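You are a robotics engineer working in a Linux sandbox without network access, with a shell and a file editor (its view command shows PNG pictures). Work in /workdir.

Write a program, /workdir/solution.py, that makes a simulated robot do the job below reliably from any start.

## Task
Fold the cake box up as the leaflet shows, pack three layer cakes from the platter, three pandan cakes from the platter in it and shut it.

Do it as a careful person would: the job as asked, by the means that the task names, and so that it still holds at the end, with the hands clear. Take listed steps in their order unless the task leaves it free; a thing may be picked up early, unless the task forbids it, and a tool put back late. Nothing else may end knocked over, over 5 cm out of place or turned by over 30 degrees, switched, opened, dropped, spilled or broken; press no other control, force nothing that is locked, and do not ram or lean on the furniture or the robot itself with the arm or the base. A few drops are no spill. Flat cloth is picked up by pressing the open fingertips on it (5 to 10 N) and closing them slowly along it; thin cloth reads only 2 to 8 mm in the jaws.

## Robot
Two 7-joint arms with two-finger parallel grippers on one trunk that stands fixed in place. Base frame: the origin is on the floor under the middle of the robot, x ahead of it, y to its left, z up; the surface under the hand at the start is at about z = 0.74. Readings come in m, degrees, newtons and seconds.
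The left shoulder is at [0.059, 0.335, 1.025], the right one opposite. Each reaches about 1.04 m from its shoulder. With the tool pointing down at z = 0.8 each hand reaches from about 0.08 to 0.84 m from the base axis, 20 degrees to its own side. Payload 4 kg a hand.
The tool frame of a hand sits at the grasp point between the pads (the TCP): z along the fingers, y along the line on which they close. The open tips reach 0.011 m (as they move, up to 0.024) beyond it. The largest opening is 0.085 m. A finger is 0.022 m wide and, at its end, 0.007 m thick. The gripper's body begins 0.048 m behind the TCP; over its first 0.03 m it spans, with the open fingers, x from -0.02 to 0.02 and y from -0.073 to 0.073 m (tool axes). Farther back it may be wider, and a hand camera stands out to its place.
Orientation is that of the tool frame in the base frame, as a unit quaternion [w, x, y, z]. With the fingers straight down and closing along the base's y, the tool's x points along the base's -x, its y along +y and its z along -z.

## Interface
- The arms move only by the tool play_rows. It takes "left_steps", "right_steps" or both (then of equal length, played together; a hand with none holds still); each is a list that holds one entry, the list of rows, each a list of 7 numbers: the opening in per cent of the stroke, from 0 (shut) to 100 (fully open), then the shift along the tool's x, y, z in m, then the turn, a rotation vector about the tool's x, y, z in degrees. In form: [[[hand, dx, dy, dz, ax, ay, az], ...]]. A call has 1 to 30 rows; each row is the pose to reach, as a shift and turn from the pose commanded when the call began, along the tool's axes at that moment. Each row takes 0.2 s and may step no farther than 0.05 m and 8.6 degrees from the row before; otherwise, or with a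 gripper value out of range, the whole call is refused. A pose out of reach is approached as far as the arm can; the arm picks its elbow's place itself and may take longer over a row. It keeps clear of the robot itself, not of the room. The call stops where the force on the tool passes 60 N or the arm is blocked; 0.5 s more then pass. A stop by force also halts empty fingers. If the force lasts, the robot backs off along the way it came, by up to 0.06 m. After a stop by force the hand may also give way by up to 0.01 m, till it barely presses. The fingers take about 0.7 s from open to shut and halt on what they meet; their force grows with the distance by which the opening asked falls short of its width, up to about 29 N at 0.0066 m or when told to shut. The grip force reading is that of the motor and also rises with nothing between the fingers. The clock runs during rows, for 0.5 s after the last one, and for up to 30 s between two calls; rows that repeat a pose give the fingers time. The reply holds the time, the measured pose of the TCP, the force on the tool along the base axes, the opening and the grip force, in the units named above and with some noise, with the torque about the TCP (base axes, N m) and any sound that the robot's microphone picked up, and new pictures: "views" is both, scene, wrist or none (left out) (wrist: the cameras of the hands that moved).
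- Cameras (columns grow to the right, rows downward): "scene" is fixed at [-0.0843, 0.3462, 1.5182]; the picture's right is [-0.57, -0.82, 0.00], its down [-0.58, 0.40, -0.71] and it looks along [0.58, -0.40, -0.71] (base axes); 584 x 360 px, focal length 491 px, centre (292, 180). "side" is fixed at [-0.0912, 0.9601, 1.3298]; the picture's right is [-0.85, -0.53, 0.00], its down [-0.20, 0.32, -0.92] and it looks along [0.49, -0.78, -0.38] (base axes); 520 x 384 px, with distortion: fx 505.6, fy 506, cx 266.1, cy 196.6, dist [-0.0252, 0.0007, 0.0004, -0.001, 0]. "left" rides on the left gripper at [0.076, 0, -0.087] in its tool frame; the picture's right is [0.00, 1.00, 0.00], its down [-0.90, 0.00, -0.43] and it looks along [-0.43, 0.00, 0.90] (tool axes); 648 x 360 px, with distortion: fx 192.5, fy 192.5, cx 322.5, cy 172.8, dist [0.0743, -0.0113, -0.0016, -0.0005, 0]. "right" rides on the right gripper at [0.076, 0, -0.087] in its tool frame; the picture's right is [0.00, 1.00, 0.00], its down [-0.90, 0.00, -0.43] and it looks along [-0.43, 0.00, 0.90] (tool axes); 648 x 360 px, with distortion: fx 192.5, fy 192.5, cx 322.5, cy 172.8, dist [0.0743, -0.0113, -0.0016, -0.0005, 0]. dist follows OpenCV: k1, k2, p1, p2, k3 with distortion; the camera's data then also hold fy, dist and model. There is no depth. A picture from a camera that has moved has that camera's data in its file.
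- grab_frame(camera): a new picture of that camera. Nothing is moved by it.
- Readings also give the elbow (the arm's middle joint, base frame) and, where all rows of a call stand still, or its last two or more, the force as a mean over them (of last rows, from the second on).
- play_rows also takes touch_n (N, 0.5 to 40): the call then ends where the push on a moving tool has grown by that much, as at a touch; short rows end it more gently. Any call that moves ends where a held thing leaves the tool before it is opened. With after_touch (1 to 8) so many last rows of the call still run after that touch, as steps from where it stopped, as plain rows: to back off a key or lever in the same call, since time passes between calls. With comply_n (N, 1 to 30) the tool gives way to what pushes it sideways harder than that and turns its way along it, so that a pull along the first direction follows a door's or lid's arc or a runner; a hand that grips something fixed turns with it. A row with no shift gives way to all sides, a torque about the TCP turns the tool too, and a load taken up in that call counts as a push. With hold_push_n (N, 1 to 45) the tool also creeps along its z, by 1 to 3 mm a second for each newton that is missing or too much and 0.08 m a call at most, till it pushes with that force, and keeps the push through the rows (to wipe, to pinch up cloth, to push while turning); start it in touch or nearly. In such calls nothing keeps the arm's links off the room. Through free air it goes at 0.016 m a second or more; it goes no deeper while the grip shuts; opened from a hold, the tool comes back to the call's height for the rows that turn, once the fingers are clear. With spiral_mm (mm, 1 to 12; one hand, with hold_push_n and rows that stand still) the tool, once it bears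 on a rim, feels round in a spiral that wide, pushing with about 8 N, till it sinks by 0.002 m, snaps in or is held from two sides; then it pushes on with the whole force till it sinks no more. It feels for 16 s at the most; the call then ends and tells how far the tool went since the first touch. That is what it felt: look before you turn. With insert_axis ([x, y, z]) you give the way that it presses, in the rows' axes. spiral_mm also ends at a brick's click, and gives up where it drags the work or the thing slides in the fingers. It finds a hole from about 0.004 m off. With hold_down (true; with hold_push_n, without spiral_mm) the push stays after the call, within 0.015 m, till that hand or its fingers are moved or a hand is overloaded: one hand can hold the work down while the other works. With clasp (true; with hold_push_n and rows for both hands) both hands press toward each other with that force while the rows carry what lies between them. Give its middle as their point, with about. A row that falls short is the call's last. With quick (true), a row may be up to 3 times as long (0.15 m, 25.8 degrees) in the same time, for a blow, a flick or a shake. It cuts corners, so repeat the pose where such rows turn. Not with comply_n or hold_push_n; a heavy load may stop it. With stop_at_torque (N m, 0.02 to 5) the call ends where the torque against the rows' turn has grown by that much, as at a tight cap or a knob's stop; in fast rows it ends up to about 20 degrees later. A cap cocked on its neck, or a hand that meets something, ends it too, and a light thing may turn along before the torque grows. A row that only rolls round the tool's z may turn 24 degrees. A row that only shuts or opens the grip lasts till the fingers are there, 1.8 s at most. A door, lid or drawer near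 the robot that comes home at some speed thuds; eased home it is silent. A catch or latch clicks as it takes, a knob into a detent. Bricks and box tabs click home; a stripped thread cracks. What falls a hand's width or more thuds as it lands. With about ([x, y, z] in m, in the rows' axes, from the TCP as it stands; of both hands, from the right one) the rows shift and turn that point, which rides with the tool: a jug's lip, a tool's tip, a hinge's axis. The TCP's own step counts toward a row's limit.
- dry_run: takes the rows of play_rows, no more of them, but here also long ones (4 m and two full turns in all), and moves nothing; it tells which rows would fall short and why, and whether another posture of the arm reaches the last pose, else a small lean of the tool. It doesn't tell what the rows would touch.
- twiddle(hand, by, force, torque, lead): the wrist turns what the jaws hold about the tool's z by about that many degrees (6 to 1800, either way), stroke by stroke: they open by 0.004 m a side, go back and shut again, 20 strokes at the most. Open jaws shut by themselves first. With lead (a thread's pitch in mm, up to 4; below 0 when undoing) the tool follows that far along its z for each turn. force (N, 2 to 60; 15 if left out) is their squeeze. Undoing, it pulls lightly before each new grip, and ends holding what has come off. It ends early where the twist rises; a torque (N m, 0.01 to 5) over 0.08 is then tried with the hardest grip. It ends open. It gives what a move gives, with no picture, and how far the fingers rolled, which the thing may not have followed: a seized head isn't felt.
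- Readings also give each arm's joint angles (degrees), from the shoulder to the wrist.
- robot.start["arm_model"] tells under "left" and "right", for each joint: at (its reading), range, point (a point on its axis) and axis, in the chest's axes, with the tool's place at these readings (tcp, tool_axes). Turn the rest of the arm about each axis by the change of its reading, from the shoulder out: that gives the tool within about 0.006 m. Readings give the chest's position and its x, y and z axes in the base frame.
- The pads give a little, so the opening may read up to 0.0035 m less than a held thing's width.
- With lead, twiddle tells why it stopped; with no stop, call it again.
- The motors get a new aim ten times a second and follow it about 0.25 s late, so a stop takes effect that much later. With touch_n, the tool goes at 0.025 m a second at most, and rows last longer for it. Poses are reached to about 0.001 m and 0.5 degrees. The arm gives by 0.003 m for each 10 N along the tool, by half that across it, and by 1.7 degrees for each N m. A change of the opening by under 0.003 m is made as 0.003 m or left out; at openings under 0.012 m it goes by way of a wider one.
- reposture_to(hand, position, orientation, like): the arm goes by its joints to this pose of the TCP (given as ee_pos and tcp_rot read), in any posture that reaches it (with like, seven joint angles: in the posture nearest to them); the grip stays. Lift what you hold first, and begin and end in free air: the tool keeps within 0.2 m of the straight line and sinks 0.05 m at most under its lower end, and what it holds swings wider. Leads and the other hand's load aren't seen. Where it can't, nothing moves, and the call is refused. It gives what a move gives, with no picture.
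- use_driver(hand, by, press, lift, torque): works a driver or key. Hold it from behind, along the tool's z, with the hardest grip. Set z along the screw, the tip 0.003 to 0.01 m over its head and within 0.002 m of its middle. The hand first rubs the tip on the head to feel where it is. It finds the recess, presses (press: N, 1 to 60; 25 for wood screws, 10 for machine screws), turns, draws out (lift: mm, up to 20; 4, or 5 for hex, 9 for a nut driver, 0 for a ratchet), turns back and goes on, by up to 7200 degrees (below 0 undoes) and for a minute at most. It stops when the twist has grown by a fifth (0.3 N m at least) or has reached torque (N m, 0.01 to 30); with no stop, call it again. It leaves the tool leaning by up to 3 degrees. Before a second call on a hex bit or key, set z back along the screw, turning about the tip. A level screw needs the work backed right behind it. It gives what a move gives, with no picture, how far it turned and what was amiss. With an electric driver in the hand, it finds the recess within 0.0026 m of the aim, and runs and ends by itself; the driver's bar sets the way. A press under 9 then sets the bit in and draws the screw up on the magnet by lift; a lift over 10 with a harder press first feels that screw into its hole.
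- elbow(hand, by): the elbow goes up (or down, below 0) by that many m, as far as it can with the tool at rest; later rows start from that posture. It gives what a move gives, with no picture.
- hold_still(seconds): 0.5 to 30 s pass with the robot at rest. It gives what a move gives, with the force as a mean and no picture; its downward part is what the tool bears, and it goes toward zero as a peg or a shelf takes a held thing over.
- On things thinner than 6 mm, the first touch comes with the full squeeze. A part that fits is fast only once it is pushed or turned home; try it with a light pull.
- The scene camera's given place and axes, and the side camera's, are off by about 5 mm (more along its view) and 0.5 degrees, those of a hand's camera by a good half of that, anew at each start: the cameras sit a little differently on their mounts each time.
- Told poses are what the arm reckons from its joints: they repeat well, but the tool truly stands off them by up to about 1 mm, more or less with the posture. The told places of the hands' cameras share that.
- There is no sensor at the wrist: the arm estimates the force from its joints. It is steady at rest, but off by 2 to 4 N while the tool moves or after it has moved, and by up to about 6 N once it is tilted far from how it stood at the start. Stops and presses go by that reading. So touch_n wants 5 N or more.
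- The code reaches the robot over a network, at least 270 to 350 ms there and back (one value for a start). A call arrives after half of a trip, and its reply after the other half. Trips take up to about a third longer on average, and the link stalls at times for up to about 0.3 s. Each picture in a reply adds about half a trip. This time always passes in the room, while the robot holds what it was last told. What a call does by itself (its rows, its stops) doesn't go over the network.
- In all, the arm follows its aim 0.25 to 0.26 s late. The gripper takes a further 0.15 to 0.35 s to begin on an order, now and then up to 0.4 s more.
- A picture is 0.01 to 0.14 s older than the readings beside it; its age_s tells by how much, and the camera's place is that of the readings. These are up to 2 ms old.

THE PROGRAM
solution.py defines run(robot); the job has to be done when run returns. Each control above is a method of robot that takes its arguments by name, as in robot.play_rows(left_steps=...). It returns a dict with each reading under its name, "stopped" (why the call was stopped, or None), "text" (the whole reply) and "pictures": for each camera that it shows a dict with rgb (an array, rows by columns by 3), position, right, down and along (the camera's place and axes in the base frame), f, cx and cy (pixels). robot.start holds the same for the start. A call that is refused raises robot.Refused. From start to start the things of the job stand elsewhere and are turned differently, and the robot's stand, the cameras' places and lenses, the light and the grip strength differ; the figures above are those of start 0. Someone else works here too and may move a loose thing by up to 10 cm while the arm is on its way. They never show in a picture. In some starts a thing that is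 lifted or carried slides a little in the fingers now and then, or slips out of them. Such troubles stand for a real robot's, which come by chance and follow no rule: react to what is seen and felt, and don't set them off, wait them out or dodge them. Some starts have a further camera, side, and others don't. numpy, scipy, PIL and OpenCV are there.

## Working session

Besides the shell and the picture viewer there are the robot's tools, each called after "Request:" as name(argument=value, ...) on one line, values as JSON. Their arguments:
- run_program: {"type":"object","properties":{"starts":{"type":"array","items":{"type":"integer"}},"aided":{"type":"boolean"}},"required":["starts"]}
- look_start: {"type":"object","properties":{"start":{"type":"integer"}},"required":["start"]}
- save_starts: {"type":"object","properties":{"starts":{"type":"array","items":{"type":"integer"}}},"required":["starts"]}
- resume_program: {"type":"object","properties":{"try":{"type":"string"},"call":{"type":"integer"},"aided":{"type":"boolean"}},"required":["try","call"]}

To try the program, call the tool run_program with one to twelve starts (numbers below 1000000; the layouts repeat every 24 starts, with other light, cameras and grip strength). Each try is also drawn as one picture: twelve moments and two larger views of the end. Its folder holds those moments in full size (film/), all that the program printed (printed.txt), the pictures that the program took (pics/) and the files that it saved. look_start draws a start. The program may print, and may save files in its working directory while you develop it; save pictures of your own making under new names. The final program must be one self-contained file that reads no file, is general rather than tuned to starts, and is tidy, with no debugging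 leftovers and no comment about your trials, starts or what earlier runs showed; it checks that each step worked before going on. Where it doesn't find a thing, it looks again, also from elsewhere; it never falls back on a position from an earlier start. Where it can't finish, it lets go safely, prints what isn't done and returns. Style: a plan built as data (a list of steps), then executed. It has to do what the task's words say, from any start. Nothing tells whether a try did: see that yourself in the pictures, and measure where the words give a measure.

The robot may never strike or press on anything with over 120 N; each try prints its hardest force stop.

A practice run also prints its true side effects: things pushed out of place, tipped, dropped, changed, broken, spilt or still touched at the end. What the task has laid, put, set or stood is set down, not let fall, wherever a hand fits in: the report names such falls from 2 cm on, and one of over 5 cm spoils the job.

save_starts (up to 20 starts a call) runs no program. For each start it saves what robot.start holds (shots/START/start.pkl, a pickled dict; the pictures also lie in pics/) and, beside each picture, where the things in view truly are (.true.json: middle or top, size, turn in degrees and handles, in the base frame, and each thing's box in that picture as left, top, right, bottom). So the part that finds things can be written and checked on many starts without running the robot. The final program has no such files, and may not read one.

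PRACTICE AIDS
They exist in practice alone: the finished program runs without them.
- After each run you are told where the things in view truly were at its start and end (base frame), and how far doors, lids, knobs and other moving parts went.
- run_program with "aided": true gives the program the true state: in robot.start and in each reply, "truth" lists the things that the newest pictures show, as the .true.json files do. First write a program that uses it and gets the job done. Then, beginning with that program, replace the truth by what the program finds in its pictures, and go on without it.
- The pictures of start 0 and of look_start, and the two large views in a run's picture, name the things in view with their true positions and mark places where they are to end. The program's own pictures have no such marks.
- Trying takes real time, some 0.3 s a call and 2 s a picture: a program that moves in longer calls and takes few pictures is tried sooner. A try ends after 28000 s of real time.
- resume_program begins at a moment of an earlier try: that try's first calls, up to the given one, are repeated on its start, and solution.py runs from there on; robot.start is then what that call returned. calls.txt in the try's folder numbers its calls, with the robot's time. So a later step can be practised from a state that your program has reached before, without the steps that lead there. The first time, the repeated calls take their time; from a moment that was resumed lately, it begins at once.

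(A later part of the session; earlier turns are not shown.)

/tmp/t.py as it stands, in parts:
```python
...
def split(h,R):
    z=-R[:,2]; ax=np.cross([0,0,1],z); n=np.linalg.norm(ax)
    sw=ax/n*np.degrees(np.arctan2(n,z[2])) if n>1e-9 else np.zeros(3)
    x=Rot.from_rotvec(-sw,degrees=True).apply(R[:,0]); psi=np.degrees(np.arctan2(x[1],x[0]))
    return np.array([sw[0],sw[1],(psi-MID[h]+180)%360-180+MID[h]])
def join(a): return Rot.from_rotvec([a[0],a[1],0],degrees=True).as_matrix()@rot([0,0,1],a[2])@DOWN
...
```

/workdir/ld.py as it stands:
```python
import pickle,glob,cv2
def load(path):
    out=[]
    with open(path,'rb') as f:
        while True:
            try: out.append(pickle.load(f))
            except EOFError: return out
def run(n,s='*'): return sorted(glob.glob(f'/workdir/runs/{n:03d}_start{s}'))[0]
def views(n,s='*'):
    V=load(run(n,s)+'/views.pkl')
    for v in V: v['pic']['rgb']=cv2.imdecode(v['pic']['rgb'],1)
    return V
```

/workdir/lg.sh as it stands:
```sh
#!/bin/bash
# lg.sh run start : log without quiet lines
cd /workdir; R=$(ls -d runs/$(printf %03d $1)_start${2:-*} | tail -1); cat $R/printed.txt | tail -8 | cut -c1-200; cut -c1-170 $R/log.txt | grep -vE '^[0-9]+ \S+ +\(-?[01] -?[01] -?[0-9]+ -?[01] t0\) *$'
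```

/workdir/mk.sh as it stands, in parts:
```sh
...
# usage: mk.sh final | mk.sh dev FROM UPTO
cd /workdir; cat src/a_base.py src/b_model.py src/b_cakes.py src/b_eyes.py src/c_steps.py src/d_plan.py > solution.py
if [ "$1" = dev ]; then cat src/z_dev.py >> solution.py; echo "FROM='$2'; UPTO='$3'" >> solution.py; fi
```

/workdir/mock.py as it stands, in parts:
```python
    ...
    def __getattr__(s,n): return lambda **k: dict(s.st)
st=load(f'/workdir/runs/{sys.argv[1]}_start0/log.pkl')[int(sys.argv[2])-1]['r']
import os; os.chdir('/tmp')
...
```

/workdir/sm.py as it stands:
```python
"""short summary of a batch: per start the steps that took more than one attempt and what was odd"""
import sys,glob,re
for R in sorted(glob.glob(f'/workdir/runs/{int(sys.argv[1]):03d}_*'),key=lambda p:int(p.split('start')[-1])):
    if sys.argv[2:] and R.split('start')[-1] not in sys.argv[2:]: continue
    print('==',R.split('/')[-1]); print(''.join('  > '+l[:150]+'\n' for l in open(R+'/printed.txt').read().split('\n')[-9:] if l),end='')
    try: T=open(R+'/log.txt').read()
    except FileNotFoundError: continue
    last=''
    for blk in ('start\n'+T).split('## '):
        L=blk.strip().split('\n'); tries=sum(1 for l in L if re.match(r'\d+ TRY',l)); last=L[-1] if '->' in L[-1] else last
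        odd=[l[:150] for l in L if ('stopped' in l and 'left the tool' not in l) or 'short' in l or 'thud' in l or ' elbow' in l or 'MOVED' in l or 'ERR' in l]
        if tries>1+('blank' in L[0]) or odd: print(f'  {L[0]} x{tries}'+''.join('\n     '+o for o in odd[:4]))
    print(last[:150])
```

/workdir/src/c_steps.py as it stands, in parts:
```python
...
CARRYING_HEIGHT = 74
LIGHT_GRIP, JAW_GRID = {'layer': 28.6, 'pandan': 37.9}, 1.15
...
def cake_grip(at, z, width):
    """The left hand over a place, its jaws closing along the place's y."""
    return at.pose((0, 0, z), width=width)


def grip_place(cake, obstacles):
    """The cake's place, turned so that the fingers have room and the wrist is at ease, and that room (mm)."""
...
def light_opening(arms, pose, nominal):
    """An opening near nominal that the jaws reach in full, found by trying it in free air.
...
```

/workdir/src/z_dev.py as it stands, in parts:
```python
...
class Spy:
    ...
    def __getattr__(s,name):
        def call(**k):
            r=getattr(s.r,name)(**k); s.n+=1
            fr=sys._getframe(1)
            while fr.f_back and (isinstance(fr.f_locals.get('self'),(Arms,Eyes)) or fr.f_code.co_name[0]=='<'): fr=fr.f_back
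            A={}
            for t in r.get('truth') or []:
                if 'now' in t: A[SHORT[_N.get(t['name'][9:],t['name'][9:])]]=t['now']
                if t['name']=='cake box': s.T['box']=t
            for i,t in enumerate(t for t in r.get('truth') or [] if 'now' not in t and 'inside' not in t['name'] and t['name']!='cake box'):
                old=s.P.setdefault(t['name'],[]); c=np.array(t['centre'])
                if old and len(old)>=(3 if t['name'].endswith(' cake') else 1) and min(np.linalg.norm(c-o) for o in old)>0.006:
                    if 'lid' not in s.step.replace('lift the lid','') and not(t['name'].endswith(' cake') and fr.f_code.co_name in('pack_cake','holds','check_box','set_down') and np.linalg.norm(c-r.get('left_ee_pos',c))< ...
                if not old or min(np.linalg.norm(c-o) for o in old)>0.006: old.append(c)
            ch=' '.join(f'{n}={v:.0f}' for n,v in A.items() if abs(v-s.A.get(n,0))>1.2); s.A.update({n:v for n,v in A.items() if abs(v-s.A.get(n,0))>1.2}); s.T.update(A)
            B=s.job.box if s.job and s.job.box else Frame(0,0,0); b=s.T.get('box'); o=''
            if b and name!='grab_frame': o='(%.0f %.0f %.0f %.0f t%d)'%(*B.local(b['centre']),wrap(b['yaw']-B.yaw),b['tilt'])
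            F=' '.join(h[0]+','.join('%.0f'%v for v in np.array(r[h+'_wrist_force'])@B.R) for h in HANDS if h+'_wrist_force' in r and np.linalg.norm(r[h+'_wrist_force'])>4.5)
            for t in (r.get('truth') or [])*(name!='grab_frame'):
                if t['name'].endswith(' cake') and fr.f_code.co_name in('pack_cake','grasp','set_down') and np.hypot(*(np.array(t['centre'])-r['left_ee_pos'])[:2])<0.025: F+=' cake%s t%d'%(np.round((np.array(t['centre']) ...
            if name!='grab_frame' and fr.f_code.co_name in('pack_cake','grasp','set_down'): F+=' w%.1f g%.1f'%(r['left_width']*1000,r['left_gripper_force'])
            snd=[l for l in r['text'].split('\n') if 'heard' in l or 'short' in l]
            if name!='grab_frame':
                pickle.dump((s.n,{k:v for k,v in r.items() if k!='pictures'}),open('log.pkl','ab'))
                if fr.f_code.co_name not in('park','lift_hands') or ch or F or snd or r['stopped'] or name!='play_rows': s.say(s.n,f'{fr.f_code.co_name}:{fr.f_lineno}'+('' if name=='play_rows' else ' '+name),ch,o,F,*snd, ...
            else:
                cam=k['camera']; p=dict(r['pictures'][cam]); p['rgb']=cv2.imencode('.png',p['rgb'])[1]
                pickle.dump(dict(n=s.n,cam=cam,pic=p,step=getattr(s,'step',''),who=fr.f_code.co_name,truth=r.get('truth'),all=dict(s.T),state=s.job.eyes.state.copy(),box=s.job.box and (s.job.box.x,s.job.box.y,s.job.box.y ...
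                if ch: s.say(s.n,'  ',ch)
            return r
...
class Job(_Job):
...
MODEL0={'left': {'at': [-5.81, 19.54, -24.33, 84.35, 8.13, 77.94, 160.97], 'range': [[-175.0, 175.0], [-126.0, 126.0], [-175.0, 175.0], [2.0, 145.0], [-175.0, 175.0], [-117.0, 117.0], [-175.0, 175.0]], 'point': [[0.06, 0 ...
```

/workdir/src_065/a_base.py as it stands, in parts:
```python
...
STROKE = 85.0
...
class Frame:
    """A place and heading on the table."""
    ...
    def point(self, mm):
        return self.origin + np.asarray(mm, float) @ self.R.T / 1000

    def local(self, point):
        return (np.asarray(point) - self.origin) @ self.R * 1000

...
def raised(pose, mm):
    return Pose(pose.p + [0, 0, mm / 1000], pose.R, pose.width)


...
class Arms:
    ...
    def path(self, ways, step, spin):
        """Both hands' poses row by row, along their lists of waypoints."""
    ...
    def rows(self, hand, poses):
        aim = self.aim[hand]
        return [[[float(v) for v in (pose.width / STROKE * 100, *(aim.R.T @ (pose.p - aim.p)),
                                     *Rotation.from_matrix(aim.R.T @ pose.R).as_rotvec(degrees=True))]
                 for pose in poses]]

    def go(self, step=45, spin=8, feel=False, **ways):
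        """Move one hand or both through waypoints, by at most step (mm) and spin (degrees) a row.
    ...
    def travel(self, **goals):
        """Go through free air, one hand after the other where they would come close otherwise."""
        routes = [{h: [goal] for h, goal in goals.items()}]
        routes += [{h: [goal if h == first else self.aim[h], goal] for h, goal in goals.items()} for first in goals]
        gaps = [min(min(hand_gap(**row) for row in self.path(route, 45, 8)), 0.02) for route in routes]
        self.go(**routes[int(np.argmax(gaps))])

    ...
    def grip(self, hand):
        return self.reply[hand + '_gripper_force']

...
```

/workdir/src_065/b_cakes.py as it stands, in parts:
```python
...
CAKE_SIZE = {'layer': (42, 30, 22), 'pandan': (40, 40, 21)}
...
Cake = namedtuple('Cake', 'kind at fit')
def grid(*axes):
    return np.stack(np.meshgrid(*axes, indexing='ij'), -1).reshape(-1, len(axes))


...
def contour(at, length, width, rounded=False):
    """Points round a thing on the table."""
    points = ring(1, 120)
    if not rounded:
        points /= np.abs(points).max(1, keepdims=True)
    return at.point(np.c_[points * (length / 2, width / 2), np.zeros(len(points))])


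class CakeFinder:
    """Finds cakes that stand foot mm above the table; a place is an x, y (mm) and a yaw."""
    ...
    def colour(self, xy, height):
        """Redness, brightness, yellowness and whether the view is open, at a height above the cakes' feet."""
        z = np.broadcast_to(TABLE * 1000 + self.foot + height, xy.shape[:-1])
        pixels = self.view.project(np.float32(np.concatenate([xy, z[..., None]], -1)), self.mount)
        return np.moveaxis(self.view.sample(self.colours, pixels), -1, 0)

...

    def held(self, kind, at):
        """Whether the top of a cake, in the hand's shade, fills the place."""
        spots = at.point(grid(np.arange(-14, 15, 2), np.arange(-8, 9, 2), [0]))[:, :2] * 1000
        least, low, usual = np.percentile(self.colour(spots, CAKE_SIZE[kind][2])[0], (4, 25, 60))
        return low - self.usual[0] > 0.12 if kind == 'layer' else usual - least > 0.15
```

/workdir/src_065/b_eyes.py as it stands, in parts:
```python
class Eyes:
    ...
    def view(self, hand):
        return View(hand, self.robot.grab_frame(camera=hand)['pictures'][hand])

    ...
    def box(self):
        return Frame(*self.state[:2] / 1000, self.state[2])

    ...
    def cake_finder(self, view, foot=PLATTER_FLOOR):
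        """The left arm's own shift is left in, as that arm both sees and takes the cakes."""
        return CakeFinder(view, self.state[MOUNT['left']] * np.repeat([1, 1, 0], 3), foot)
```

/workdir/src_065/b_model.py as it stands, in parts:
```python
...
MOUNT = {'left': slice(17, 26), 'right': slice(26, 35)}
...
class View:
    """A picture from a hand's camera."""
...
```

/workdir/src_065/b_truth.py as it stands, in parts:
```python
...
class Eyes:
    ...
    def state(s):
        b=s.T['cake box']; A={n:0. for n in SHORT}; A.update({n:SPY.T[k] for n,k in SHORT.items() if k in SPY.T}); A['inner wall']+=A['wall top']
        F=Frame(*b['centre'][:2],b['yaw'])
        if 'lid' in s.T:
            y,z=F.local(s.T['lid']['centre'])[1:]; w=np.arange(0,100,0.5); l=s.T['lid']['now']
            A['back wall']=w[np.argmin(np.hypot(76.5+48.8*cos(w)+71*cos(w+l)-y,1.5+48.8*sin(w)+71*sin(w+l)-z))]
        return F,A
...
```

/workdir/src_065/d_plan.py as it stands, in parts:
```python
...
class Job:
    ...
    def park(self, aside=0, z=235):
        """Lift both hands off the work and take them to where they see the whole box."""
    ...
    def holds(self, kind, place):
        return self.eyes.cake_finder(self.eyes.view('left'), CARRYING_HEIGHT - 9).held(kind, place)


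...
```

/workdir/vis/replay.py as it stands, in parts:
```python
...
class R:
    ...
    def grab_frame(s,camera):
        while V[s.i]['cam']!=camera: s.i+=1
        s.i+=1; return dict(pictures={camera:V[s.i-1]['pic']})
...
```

```bash
cd /workdir; python3 sm.py 68 | grep -v "^   -> True" | cut -c1-140; ./lg.sh 68 25 | sed -n '/## pack layer cake 1/,$p' | grep -E "pack_cake:10(6[6-9]|7)|TRY|moved" | head -24; ./lg.sh 68 15 | sed -n '/## pack layer cake 2/,/## pack layer cake 3/p' | grep -vE "light_op|hover"
```

```text
== 068_start15
  > pack layer cake 2: the cake has left the jaws
  pack layer cake 2 x2
  pack pandan cake 1 x1
     442 MOVED pandan cake [0.453 0.215 0.755] tilt 0
     443 MOVED pandan cake [0.454 0.228 0.755] tilt 0
== 068_start25
  > pack layer cake 1: the cake has left the jaws
  > pack layer cake 1: the cake has left the jaws
  > pack layer cake 2: the cake has left the jaws
  > pack layer cake 2: the cake has left the jaws
  > pack layer cake 2: the cake has left the jaws
  > pack layer cake 2: the cake has left the jaws
  > pack layer cake 2: the cake has left the jaws
  > Not done: pack layer cake 2; pack layer cake 3; pack pandan cake 1; pack pandan cake 2; pack pandan cake 3; swing the lid over and tuck 
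  pack layer cake 1 x3
  pack layer cake 2 x5
   -> False 0.437 -0.149 178.8 RS=88 LS=90 RFE=92 LFE=93 RBE=91 LBE=90 FW=92 TOP=90 IW=180 BW=35 RW=92 LW=89 FL=65 elb [ 0.17 -0.34  1.43]
== 068_start26
== 068_start27
== 068_start29
== 068_start31
  lock the front wall x1
     225 look q0.28 shift 1 0.1  ERR inner wall 163 true 179 
== 068_start32
== 068_start36
  lay the blank ready x3
== 068_start37
  lay the blank ready x3
  swing the lid over and tuck its flap in x1
     510 look q0.37 shift 1 0.5  ERR 0.4 -4.3 0.1 
== 068_start38
== 068_start41
== 068_start42
  pack layer cake 3 x1
     400 MOVED pandan cake [0.428 0.177 0.755] tilt 0
  swing the lid over and tuck its flap in x1
     508 look q0.35 shift 3 0.3  ERR -0.2 -7.1 -0.3 ERR lid 85 true 95 
337 TRY 0
344 cake moved by 1.1 fit 0.64 room 28
347 pack_cake:1066  (-0 1 1 0 t0)  cake[ -0.   2. -21.] t0 w29.3 g1.2 
348 pack_cake:1076  (-0 1 1 0 t0)  cake[ -0.   2. -21.] t0 w29.3 g1.2 
358 TRY 1
366 cake moved by 2.1 fit 0.64 room 28
369 pack_cake:1066  (-0 1 1 0 t0)  cake[  0.   1. -21.] t0 w28.8 g1.4 
370 pack_cake:1076  (-0 1 1 0 t0)  cake[ -0.   1. -21.] t0 w28.8 g1.1 
380 TRY 2
388 cake moved by 1.1 fit 0.74 room 28
391 pack_cake:1066  (-0 1 1 0 t0)  cake[  1.   2. -21.] t0 w28.8 g1.3 
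392 pack_cake:1076  (-0 1 1 0 t0)  cake[  1.   2. -20.] t0 w28.8 g1.1 
394 pack_cake:1076  (-0 1 1 0 t0)  cake[  1.   0. -22.] t0 w28.8 g0.8 
403 TRY 0
409 cake moved by 1.0 fit 0.64 room 28
412 pack_cake:1066  (-1 1 1 0 t0)  cake[  0.   1. -21.] t0 w28.8 g1.1 
413 pack_cake:1076  (-1 1 1 0 t0)  cake[ -0.   1. -20.] t0 w28.8 g0.9 
423 TRY 1
434 cake moved by 1.2 fit 0.67 room 28
437 pack_cake:1066  (-0 1 1 0 t0)  cake[  0.   2. -21.] t0 w28.4 g1.1 
438 pack_cake:1076  (-0 1 1 0 t0)  cake[  0.   2. -21.] t0 w28.4 g1.1 
448 TRY 2
456 cake moved by 1.2 fit 0.61 room 28
459 pack_cake:1066  (-0 1 1 0 t0)  cake[ -0.   2. -21.] t0 w28.8 g1.4 
## pack layer cake 2
370 TRY 0
371 pack_cake:1059  (0 2 1 0 t0)  cake[  -1.   -1. -106.] t0 w44.4 g0.2 
376 cake moved by 1.9 fit 0.73 room 28
377 pack_cake:1064  (0 2 1 0 t0)  cake[ -2.  -0. -52.] t0 w44.4 g0.1 
378 pack_cake:1065  (0 2 1 0 t0)  cake[ -2.   0. -22.] t0 w44.4 g0.2 
379 pack_cake:1066  (0 2 1 0 t0)  cake[ -0.   0. -21.] t0 w28.8 g1.1 
380 pack_cake:1076  (0 2 1 0 t0)  cake[ -2.   1. -83.] t0 w28.4 g0.1 
382 pack_cake:1081  (0 2 1 0 t0)  cake[ -2.   1. -82.] t0 w28.4 g0.0 
384 set_down:1071  (0 2 1 0 t0)  cake[ -1.   2. -37.] t0 w28.4 g0.1 
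385 set_down:1072  (0 2 1 0 t0)  cake[ -1.   1. -37.] t0 w35.2 g0.1 
386 set_down:1073  (0 2 1 0 t0)  cake[ -2.   1. -82.] t0 w35.2 g0.1 
390 look q0.32 shift 0 0.0  l-81,-224:0.79 l-150,-226:0.71 l-55,1:0.52 p-15,-149:0.43 p-82,-153:0.42 p-155,-157:1.18
390 TRY 1
391 pack_cake:1053  (0 2 1 0 t0)  w85.3 g0.1 
393 pack_cake:1059  (0 2 1 0 t0)  cake[  -2.    2. -107.] t0 w44.0 g0.0 
398 cake moved by 2.7 fit 0.77 room 28
399 pack_cake:1064  (0 2 1 0 t0)  cake[ -3.   1. -52.] t0 w44.0 g0.1 
400 pack_cake:1065  (0 2 1 0 t0)  cake[ -3.   1. -21.] t0 w44.0 g0.0 
401 pack_cake:1066  (0 2 1 0 t0)  cake[ -1.  -0. -22.] t0 w29.1 g0.1 stopped in row 1 (left hand): the held thing left the tool; the commanded pose is now the measured on
402 pack_cake:1066  (0 2 1 0 t0)  cake[ -1.  -0. -22.] t0 w29.6 g0.8 
403 pack_cake:1076  (0 2 1 0 t0)  cake[  0.  -0. -21.] t0 w29.1 g0.8 
405 pack_cake:1076  (0 2 1 0 t0)  cake[ -1.   0. -22.] t0 w29.1 g1.0 
408 set_down:1071  (0 2 1 0 t0)  cake[ -0.   0. -22.] t0 w29.1 g0.7 
409 set_down:1072  (0 2 1 0 t0)  cake[ -0.   0. -22.] t0 w35.2 g0.0 
410 set_down:1073  (0 2 1 0 t0)  cake[ -0.   1. -84.] t0 w35.2 g0.0 
414 look q0.30 shift 0 0.0  l-150,-227:0.68 l-3,-0:0.65 l-55,1:0.40 p-14,-149:0.42 p-81,-153:0.38 p-154,-157:1.21
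   -> True 0.438 0.009 179.5 RS=89 LS=90 RFE=94 LFE=93 RBE=90 LBE=90 FW=91 TOP=89 IW=178 BW=35 RW=90 LW=88 FL=64 elb [ 0.19 -0.3   1.42]
## pack layer cake 3
```

```bash
cd /workdir; for s in 15 26 27 29 31 32 36 37 38 41 42; do grep -E "tuck_lid:114[0-4] " runs/068_start$s/log.txt | sed -E 's/stopped in row.*/S/; s/tuck_lid:11//; s/^[0-9]+ //; s/ t0\)/)/' | tr '\n' '|' | cut -c1-230; echo; done
```

```text
40 FL=93 (1 -3 1 0)  |42 FL=109 BW=87 LID=80 (2 -3 1 -1) r-1,1,9 |43 FL=92 LID=84 LBE=89 (2 -3 1 -1)  S|43 LID=86 (1 -3 1 -1)  |44 FL=88 LID=91 (1 -3 1 -1)  |

40 FL=94 (-0 -4 1 -1) l0,-3,5 |42 FL=110 BW=86 LID=81 RBE=89 LBE=89 (-0 -4 1 -1) r-1,1,11 |43 FL=92 LID=85 (-0 -3 1 -1)  S|43  (-0 -3 1 -1) r0,-2,6 |44 FL=88 LID=92 (-0 -3 1 -1) r-1,-0,6 |

40 FL=89 LID=65 (-1 -2 1 0)  |42 FL=110 BW=88 LID=79 (-1 -2 1 0) r-2,3,9 |43 FL=92 LID=85 (-1 -2 1 0)  |44 FL=88 LID=91 RBE=89 LBE=89 (-1 -2 1 0)  S|44 LID=93 FL=87 (-1 -3 1 0)  |

40 FL=88 BW=89 LID=66 (-1 -3 1 1)  |42 FL=107 BW=86 LID=82 RBE=89 (-1 -3 1 -0) r0,3,9 |43 FL=91 LID=87 (-1 -3 1 -0)  S|43  (-1 -3 1 -0)  |44 LID=92 FL=87 (-1 -3 1 -0)  |

40 FL=89 (-0 -3 1 -0)  |42 FL=110 BW=88 LID=81 RBE=89 LBE=89 (-0 -2 1 -0) r-1,4,9 |43 FL=92 LID=86 (-0 -2 1 -0)  S|43  (-0 -2 1 -0)  |44 LID=92 FL=88 (-0 -2 1 -0)  |

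40 FL=89 LID=65 (1 -4 1 0)  |42 FL=107 BW=86 LID=82 LBE=89 (1 -3 1 0) r1,3,7 |43 FL=92 LID=86 (1 -4 1 0)  S|43  (1 -4 1 0)  |44 LID=92 FL=88 (1 -4 1 0)  |

40 FL=88 (-0 -1 1 -1)  |42 FL=110 BW=86 LID=82 RBE=89 (0 -2 1 -1) l2,-2,-3 r4,4,10 |43 FL=92 LID=85 (0 -3 1 -1)  S|43  (0 -3 1 -1) r3,0,3 |44 LID=92 FL=88 (0 -3 1 -1)  |

40 FL=94 (1 -5 1 1)  |42 FL=110 BW=86 LID=82 LBE=89 RBE=89 (1 -4 1 -0) r-1,2,10 |43 FL=91 LID=86 (1 -3 1 -0)  S|43  (1 -3 1 -0) r-1,-3,5 |44 LID=92 FL=88 (1 -3 1 -0) r-2,-2,4 |

40 FL=86 (2 -3 1 0)  |42 FL=110 BW=87 LID=83 LBE=89 (2 -3 1 0) r3,3,12 |43 FL=90 LID=89 (2 -3 1 0) r2,-0,5 S|43  (2 -3 1 0)  |44 LID=92 FL=88 (2 -3 1 0) r1,-2,6 |

40 FL=88 (-1 -2 1 -0)  |42 FL=109 BW=87 LID=81 RBE=89 (-1 -2 1 -0) r-2,5,9 |43 FL=92 LID=85 (-1 -2 1 -0)  S|43 LID=87 (-1 -2 1 -0)  |44 LID=93 FL=87 (-1 -2 1 -0) r-4,-3,3 |

40 FL=94 (-1 -5 1 -1)  |42 FL=112 BW=86 LID=81 RBE=89 LBE=89 (-1 -5 1 -1) r2,3,9 |43 FL=91 LID=86 (-1 -5 1 -1)  |44 LID=93 FL=87 (-1 -5 1 -1)  |
```

```bash
cd /workdir; cat > vis/held2.py <<'E'
import sys; sys.path.insert(0,'/workdir')
import ld,numpy as np,cv2,glob,pickle
exec(''.join(open(f'/workdir/src/{n}.py').read() for n in ('a_base','b_model','b_cakes','b_eyes')))
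out=[]
for run in (65,68):
  for R in sorted(glob.glob(f'/workdir/runs/{run:03d}_*')):
    s=R.split('start')[-1]
    for v in ld.load(R+'/views.pkl'):
        if v['who']!='holds': continue
        p=v['aim']['left'][0]; kind='layer' if 'layer' in v['step'] else 'pandan'
        held=any(t['name']==kind+' cake' and np.linalg.norm(np.array(t['centre'])-p)<0.035 for t in v['truth'])
        out.append(dict(run=run,s=s,kind=kind,held=held,v={k:v[k] for k in ('pic','state','aim','n')}))
pickle.dump(out,open('/workdir/v/held.pkl','wb')); print(len(out),sum(o['held'] for o in out))
sel=[o for o in out if o['s']=='25'][:2]+[o for o in out if o['s']=='15' and not o['held']][:1]+[o for o in out if o['s']=='26'][:1]+[o for o in out if o['s']=='15' and o['kind']=='pandan'][:2]
ims=[cv2.resize(cv2.imdecode(o['v']['pic']['rgb'],1)[90:270,200:440,::-1],None,fx=2,fy=2) for o in sel]
cv2.imwrite('/workdir/v/a.png',np.vstack([np.hstack(ims[:3]),np.hstack(ims[3:6])]))
E
python3 vis/held2.py
```

```text
285 281
```

View /workdir/v/a.png

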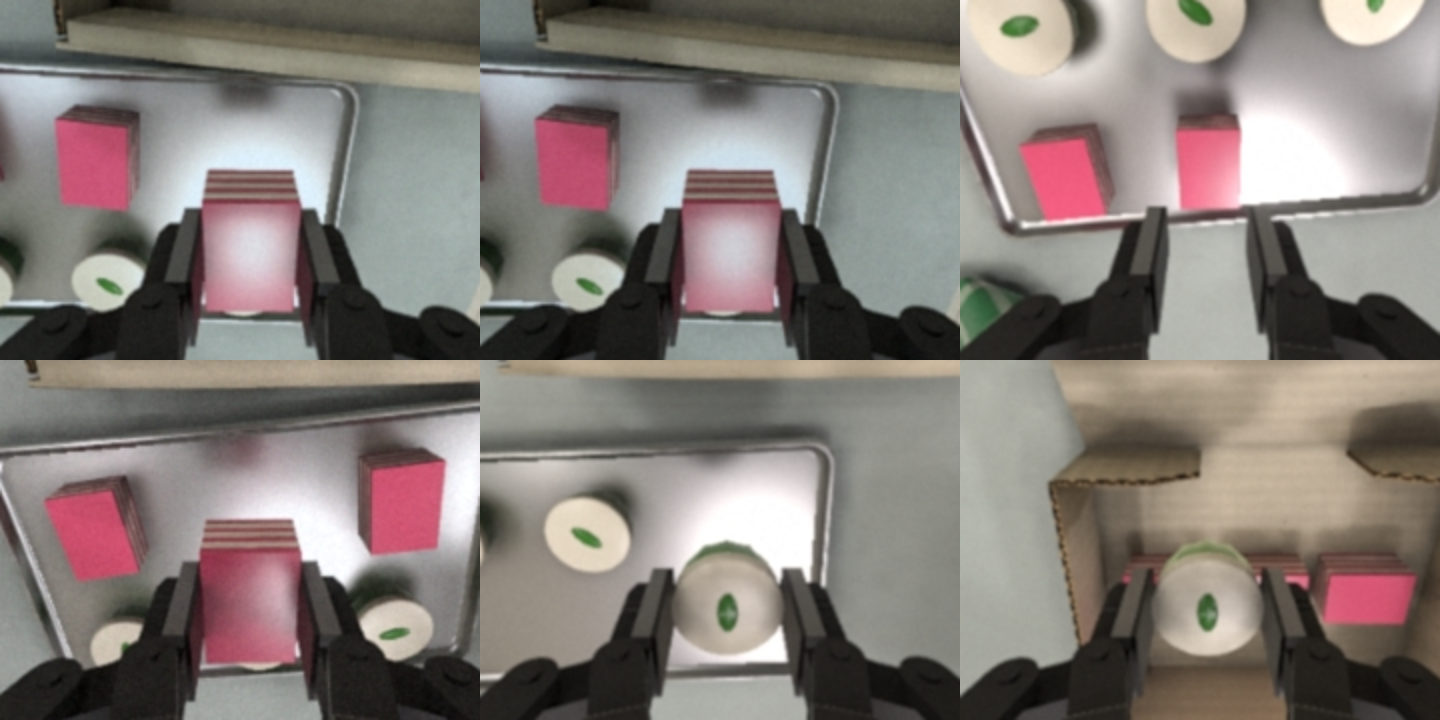

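```bash
cd /workdir; cat > vis/held3.py <<'E'
import sys; sys.path.insert(0,'/workdir')
import ld,numpy as np,cv2,glob,pickle
exec(''.join(open(f'/workdir/src/{n}.py').read() for n in ('a_base','b_model','b_cakes','b_eyes')))
O=pickle.load(open('/workdir/v/held.pkl','rb')); logs={}; rows=[]
for o in O:
    key=(o['run'],o['s'])
    if key not in logs: logs={key:dict(ld.load(ld.run(*key)+'/log.pkl'))}
    v=o['v']; g=logs[key][v['n']-1]['left_gripper_force']
    pic=dict(v['pic'],rgb=cv2.imdecode(v['pic']['rgb'],1)); f=CakeFinder(View('left',pic),v['state'][MOUNT['left']]*np.repeat([1,1,0],3),65)
    p,R=v['aim']['left'][:2]; at=Frame(p[0],p[1],np.degrees(np.arctan2(R[1,0],R[0,0])))
    spots=at.point(grid(np.arange(-18,19,2),np.arange(-12,13,2),[0]))[:,:2]*1000
    c=f.colour(spots,22)[0]-f.usual[0]
    spots=at.point(grid(np.arange(-14,15,2),np.arange(-8,9,2),[0]))[:,:2]*1000
    least,low,usual=np.percentile(f.colour(spots,CAKE_SIZE[o['kind']][2])[0],(4,25,60))
    rows.append((o['kind'],o['held'],o['s'],g,*(np.percentile(c,(25,50,75)) if o['kind']=='layer' else (usual-least,0,0))))
for kind in CAKE_SIZE:
    for held in (True,False):
        a=np.array([r[3:] for r in rows if r[0]==kind and r[1]==held])
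        if len(a): print(kind,held,len(a)); print(np.round(np.percentile(a,(0,2,10,50,100),axis=0).T,2))
g=[r['left_gripper_force'] for s in (25,26,31,42) for n,r in ld.load(ld.run(68,s)+'/log.pkl') if 0.02<r['left_width']<0.06 and n>340 and n<470 and r['left_ee_pos'][2]>0.85]
print('free',len(g),np.percentile(g,(50,90,99,100)))
E
python3 vis/held3.py
```

```text
layer True 149
[[0.2  0.4  0.5  1.   2.  ]
 [0.13 0.13 0.19 0.38 0.92]
 [0.2  0.21 0.28 0.51 0.93]
 [0.29 0.3  0.36 0.62 0.95]]
layer False 4
[[ 0.    0.    0.    0.05  0.1 ]
 [-0.05 -0.05 -0.04 -0.    0.03]
 [ 0.    0.    0.    0.02  0.04]
 [ 0.02  0.02  0.02  0.03  0.05]]
pandan True 132
[[0.   0.2  0.4  0.85 2.  ]
 [0.28 0.29 0.32 0.38 0.5 ]
 [0.   0.   0.   0.   0.  ]
 [0.   0.   0.   0.   0.  ]]
free 147 [0.1 0.1 0.2 0.2]
```

```bash
cd /workdir; python3 - <<'E'
p='src/b_cakes.py'; s=open(p).read()
old=s[s.index("    def held(self"):]
new='''    def held(self, kind, at):
        """Whether the top of a cake, in the hand's shade, fills the place."""
        spots = grid(np.linspace(-1, 1, 15), np.linspace(-1, 1, 11), [0]) * ((18, 12, 0) if kind == 'layer' else (14, 8, 0))
        least, usual = np.percentile(self.colour(at.point(spots)[:, :2] * 1000, CAKE_SIZE[kind][2])[0], (4, 50))
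        return usual - self.usual[0] > 0.1 if kind == 'layer' else usual - least > 0.15
'''
open(p,'w').write(s.replace(old,new))
p='src/d_plan.py'; s=open(p).read()
s=s.replace("""        return self.eyes.cake_finder(self.eyes.view('left'), CARRYING_HEIGHT - 9).held(kind, place)""","""        \"\"\"Whether a cake is felt or seen between the left jaws, at carrying height over a place.\"\"\"
        return self.arms.grip('left') > 0.45 or self.eyes.cake_finder(self.eyes.view('left'), CARRYING_HEIGHT - 9).held(kind, place)""")
open(p,'w').write(s)
import pickle,numpy as np
st=pickle.load(open('runs/065_start6/states.pkl','rb')); print([n for n,_ in st][-3:]); open('v/state6.txt','w').write('STATE=%s\nPLATTER=(0.4467,0.24995,-121.5)\n'%np.round([s for n,s in st if n<360][-1],2).tolist())
E
cat > e_drop.py <<'E'

import pickle
def run(robot):
    robot.start.setdefault('arm_model',MODEL0)
    job=Job(robot); arms=job.arms; job.eyes.state=np.array(STATE); box=job.box=job.eyes.box(); rng=np.random.default_rng(SEED)
    def cakes(): return [t for t in arms.reply['truth'] if t['name'].endswith(' cake')]
    arms.aim['left']=arms.aim['left']._replace(width=28.25)
    arms.go(step=20,left=raised(arms.aim['left'],-61)); arms.go(left=arms.aim['left']._replace(width=40)); arms.go(left=raised(arms.aim['left'],90))
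    job.park(); robot.grab_frame(camera='left'); arms.reply=robot.hold_still(seconds=0.5)
    todo=sorted(cakes(),key=lambda t:rng.random())
    for t,x in zip(todo,(-60,0,60,-55,5,55)):
        kind=t['name'].split()[0]; w=CAKE_SIZE[kind][1]
        at=grip_place(Cake(kind,Frame(*t['centre'][:2],t['yaw']),1),np.vstack([contour(Frame(*u['centre'][:2],0),44,44,True) for u in cakes() if np.linalg.norm(np.subtract(u['centre'],t['centre']))>0.01]))[0]
        above=cake_grip(at,100,w+14); arms.travel(left=above); g=light_opening(arms,above,LIGHT_GRIP[kind])
        arms.go(left=cake_grip(at,13,g)._replace(width=w+14)); arms.go(left=cake_grip(at,13,g)); arms.go(step=20,left=cake_grip(at,74,g))
        d=rng.uniform(2,22)*(1 if todo.index(t)<3 else -1); over=Frame(*box.point((x,-73+d,0))[:2],180+rng.uniform(-45,45)+90*(kind=='pandan'))
        arms.go(left=cake_grip(over,74,g)); arms.go(left=[cake_grip(over,74,w+6)]*3); arms.go(left=cake_grip(over,110,w+6))
    poses=[box.pose((25,-150,235),cam=(1,0))]+[box.pose((-76*c[0]+x,-73-76*c[1],z),cam=c) for c,x,z in (((1,0),0,110),((0,1),-40,110),((0,1),40,110),((0,-1),0,150))][:4]+[box.pose((0,-30,110),cam=(1,0)),box.pose((0,-120,110),cam=(1,0))]
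    for i,pose in enumerate(poses):
        if i==4: continue
        arms.travel(left=pose._replace(width=STROKE)); r=robot.grab_frame(camera='left'); p=dict(r['pictures']['left']); p['rgb']=cv2.imencode('.png',p['rgb'])[1]
        pickle.dump(dict(n=i,cam='left',pic=p,truth=r.get('truth'),state=job.eyes.state.copy()),open('views.pkl','ab'))
    for t in r['truth']:
        if t['name'].endswith(' cake'): print(t['name'],np.round(box.local(t['centre'])),t['tilt'],t['yaw'])
    print(t)
E
cat > mke.sh <<'E'
#!/bin/bash
cd /workdir; (cat src/a_base.py src/b_model.py src/b_cakes.py src/b_eyes.py src/c_steps.py src/d_plan.py; grep "^MODEL0" src/z_dev.py; cat v/state6.txt $1; echo "$2") > solution.py; python3 -c "import solution"
E
chmod +x mke.sh; ./mke.sh e_drop.py SEED=1
```

```text
[333, 348, 371]
```

Request:
resume_program(try="065_start6", call=360, aided=true)

```text
start 6: the program ran to its end; ended at 946 s after 87 calls; force stops 0; side effects: layer cake was dropped, not set down; layer cake was dropped, not set down; pandan cake was dropped, not set down; layer cake was let fall 5 cm into its place; layer cake was let fall 6 cm into its place; pandan cake was let fall 4 cm into its place; picture: runs/069_start6/film.png
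truly, at the start (base frame, m): cake box middle [0.389, -0.072, 0.741], turned 174.0 degrees; layer cake middle [0.428, 0.22, 0.755], turned 53.0 degrees; cake box inside top [0.389, -0.073, 0.743], turned 174.0 degrees; layer cake middle [0.487, 0.182, 0.755], turned 62.0 degrees; layer cake middle [0.369, 0.257, 0.755], turned 60.0 degrees; pandan cake middle [0.406, 0.316, 0.755], turned 158.0 degrees; pandan cake middle [0.524, 0.242, 0.755], turned 58.0 degrees; pandan cake middle [0.465, 0.279, 0.755], turned 108.0 degrees; cake box front wall middle [0.399, 0.029, 0.741], turned to -0.0 degrees (shut 90.0, open 0.0); cake box wall top middle [0.402, 0.057, 0.741], turned to -0.0 degrees (shut 90.0, open 0.0); cake box right side middle [0.273, -0.06, 0.741], turned to -0.0 degrees (shut 90.0, open 0.0); cake box inner wall middle [0.405, 0.084, 0.741], turned to -0.0 degrees (shut 90.0, open 0.0); cake box right front ear middle [0.284, 0.042, 0.741], turned to -0.0 degrees (shut 90.0, open 0.0); cake box left side middle [0.504, -0.084, 0.741], turned to 0.0 degrees (shut 90.0, open 0.0); cake box left front ear middle [0.515, 0.018, 0.741], turned to -0.0 degrees (shut 90.0, open 0.0); cake box back wall middle [0.379, -0.172, 0.741], turned to -0.0 degrees (shut 90.0, open 0.0)
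truly, at the end (base frame, m): cake box middle [0.435, 0.007, 0.741], turned 180.0 degrees; layer cake middle [0.462, 0.136, 0.759], turned -7.0 degrees; cake box inside top [0.435, 0.005, 0.743], turned 180.0 degrees; layer cake middle [0.48, 0.05, 0.758], turned -1.0 degrees; layer cake middle [0.331, 0.128, 0.755], turned 33.0 degrees; pandan cake middle [0.438, 0.059, 0.762], turned -8.0 degrees; pandan cake middle [0.369, 0.029, 0.754], turned -135.0 degrees; pandan cake middle [0.381, 0.129, 0.759], turned -125.0 degrees; cake box wall top middle [0.436, 0.08, 0.791], turned to 87.5 degrees (shut 90.0, open 0.0); cake box front wall middle [0.436, 0.084, 0.766], turned to 89.4 degrees (shut 90.0, open 0.0); cake box inner wall middle [0.436, 0.077, 0.767], turned to 91.6 degrees (shut 90.0, open 0.0); cake box left front ear middle [0.498, 0.08, 0.766], turned to 89.6 degrees (shut 90.0, open 0.0); cake box lid flap middle [0.433, -0.224, 0.87], turned to 67.9 degrees (shut 90.0, open 0.0); platter middle [0.446, 0.249, 0.746], turned 58.0 degrees; cake box left lid wing middle [0.52, -0.162, 0.827], turned to 92.7 degrees (shut 90.0, open 0.0); cake box right side middle [0.344, 0.008, 0.766], turned to 89.8 degrees (shut 90.0, open 0.0)
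truly, parts that move: cake box front wall turns from 90 (shut) to 0 (open) degrees: -0 at the start, -0 to 89.4 on the way, 89.4 at the end; cake box wall top turns from 90 (shut) to 0 (open) degrees: -0 at the start, -0 to 87.5 on the way, 87.5 at the end; cake box right side turns from 90 (shut) to 0 (open) degrees: -0 at the start, -0 to 89.8 on the way, 89.8 at the end; cake box inner wall turns from 90 (shut) to 0 (open) degrees: -0 at the start, -0 to 91.6 on the way, 91.6 at the end; cake box right front ear turns from 90 (shut) to 0 (open) degrees: -0 at the start, -0 to 89.6 on the way, 89.6 at the end; cake box left side turns from 90 (shut) to 0 (open) degrees: 0 at the start, 0 to 89.8 on the way, 89.8 at the end; cake box left front ear turns from 90 (shut) to 0 (open) degrees: -0 at the start, -0 to 89.6 on the way, 89.6 at the end; cake box back wall turns from 90 (shut) to 0 (open) degrees: -0 at the start, -0 to 35.1 on the way, 34.5 at the end
layer cake [ -25. -127.   19.] 157 -7.0
layer cake [-44. -41.  18.] 90 -1.0
layer cake [ 106. -117.   15.] 90 33.0
pandan cake [ -2. -50.  22.] 73 -8.0
pandan cake [ 66. -19.  14.] 180 -135.0
pandan cake [  56. -119.   19.] 73 -125.0
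{'name': 'cake box right side', 'centre': [0.344, 0.008, 0.766], 'moves': 'turns', 'axis': [0.01, 1.0, 0.0], 'pivot': [0.344, 0.008, 0.741], 'now': 89.8, 'shut_open': [90.0, 0.0]}
```

```bash
cd /workdir; python3 - <<'E'
import ld,numpy as np,cv2
V=ld.views(69,6)
ims=[cv2.resize(V[i]['pic']['rgb'][0:250,130:520],None,fx=1.9,fy=1.9,interpolation=cv2.INTER_CUBIC) for i in (1,2,3,5)]
cv2.imwrite('v/a.png',np.vstack([np.hstack(ims[:2]),np.hstack(ims[2:])])[...,::-1])
print([t for t in V[1]['truth'] if t['name'].endswith(' cake')][:2])
E
```

```text
[{'name': 'layer cake', 'centre': [0.462, 0.136, 0.759], 'size': [0.042, 0.03, 0.022], 'yaw': -7.0, 'tilt': 157, 'foot_top_z': [0.74, 0.779]}, {'name': 'layer cake', 'centre': [0.48, 0.05, 0.758], 'size': [0.042, 0.03, 0.022], 'yaw': -1.0, 'tilt': 90, 'foot_top_z': [0.743, 0.773]}]
```

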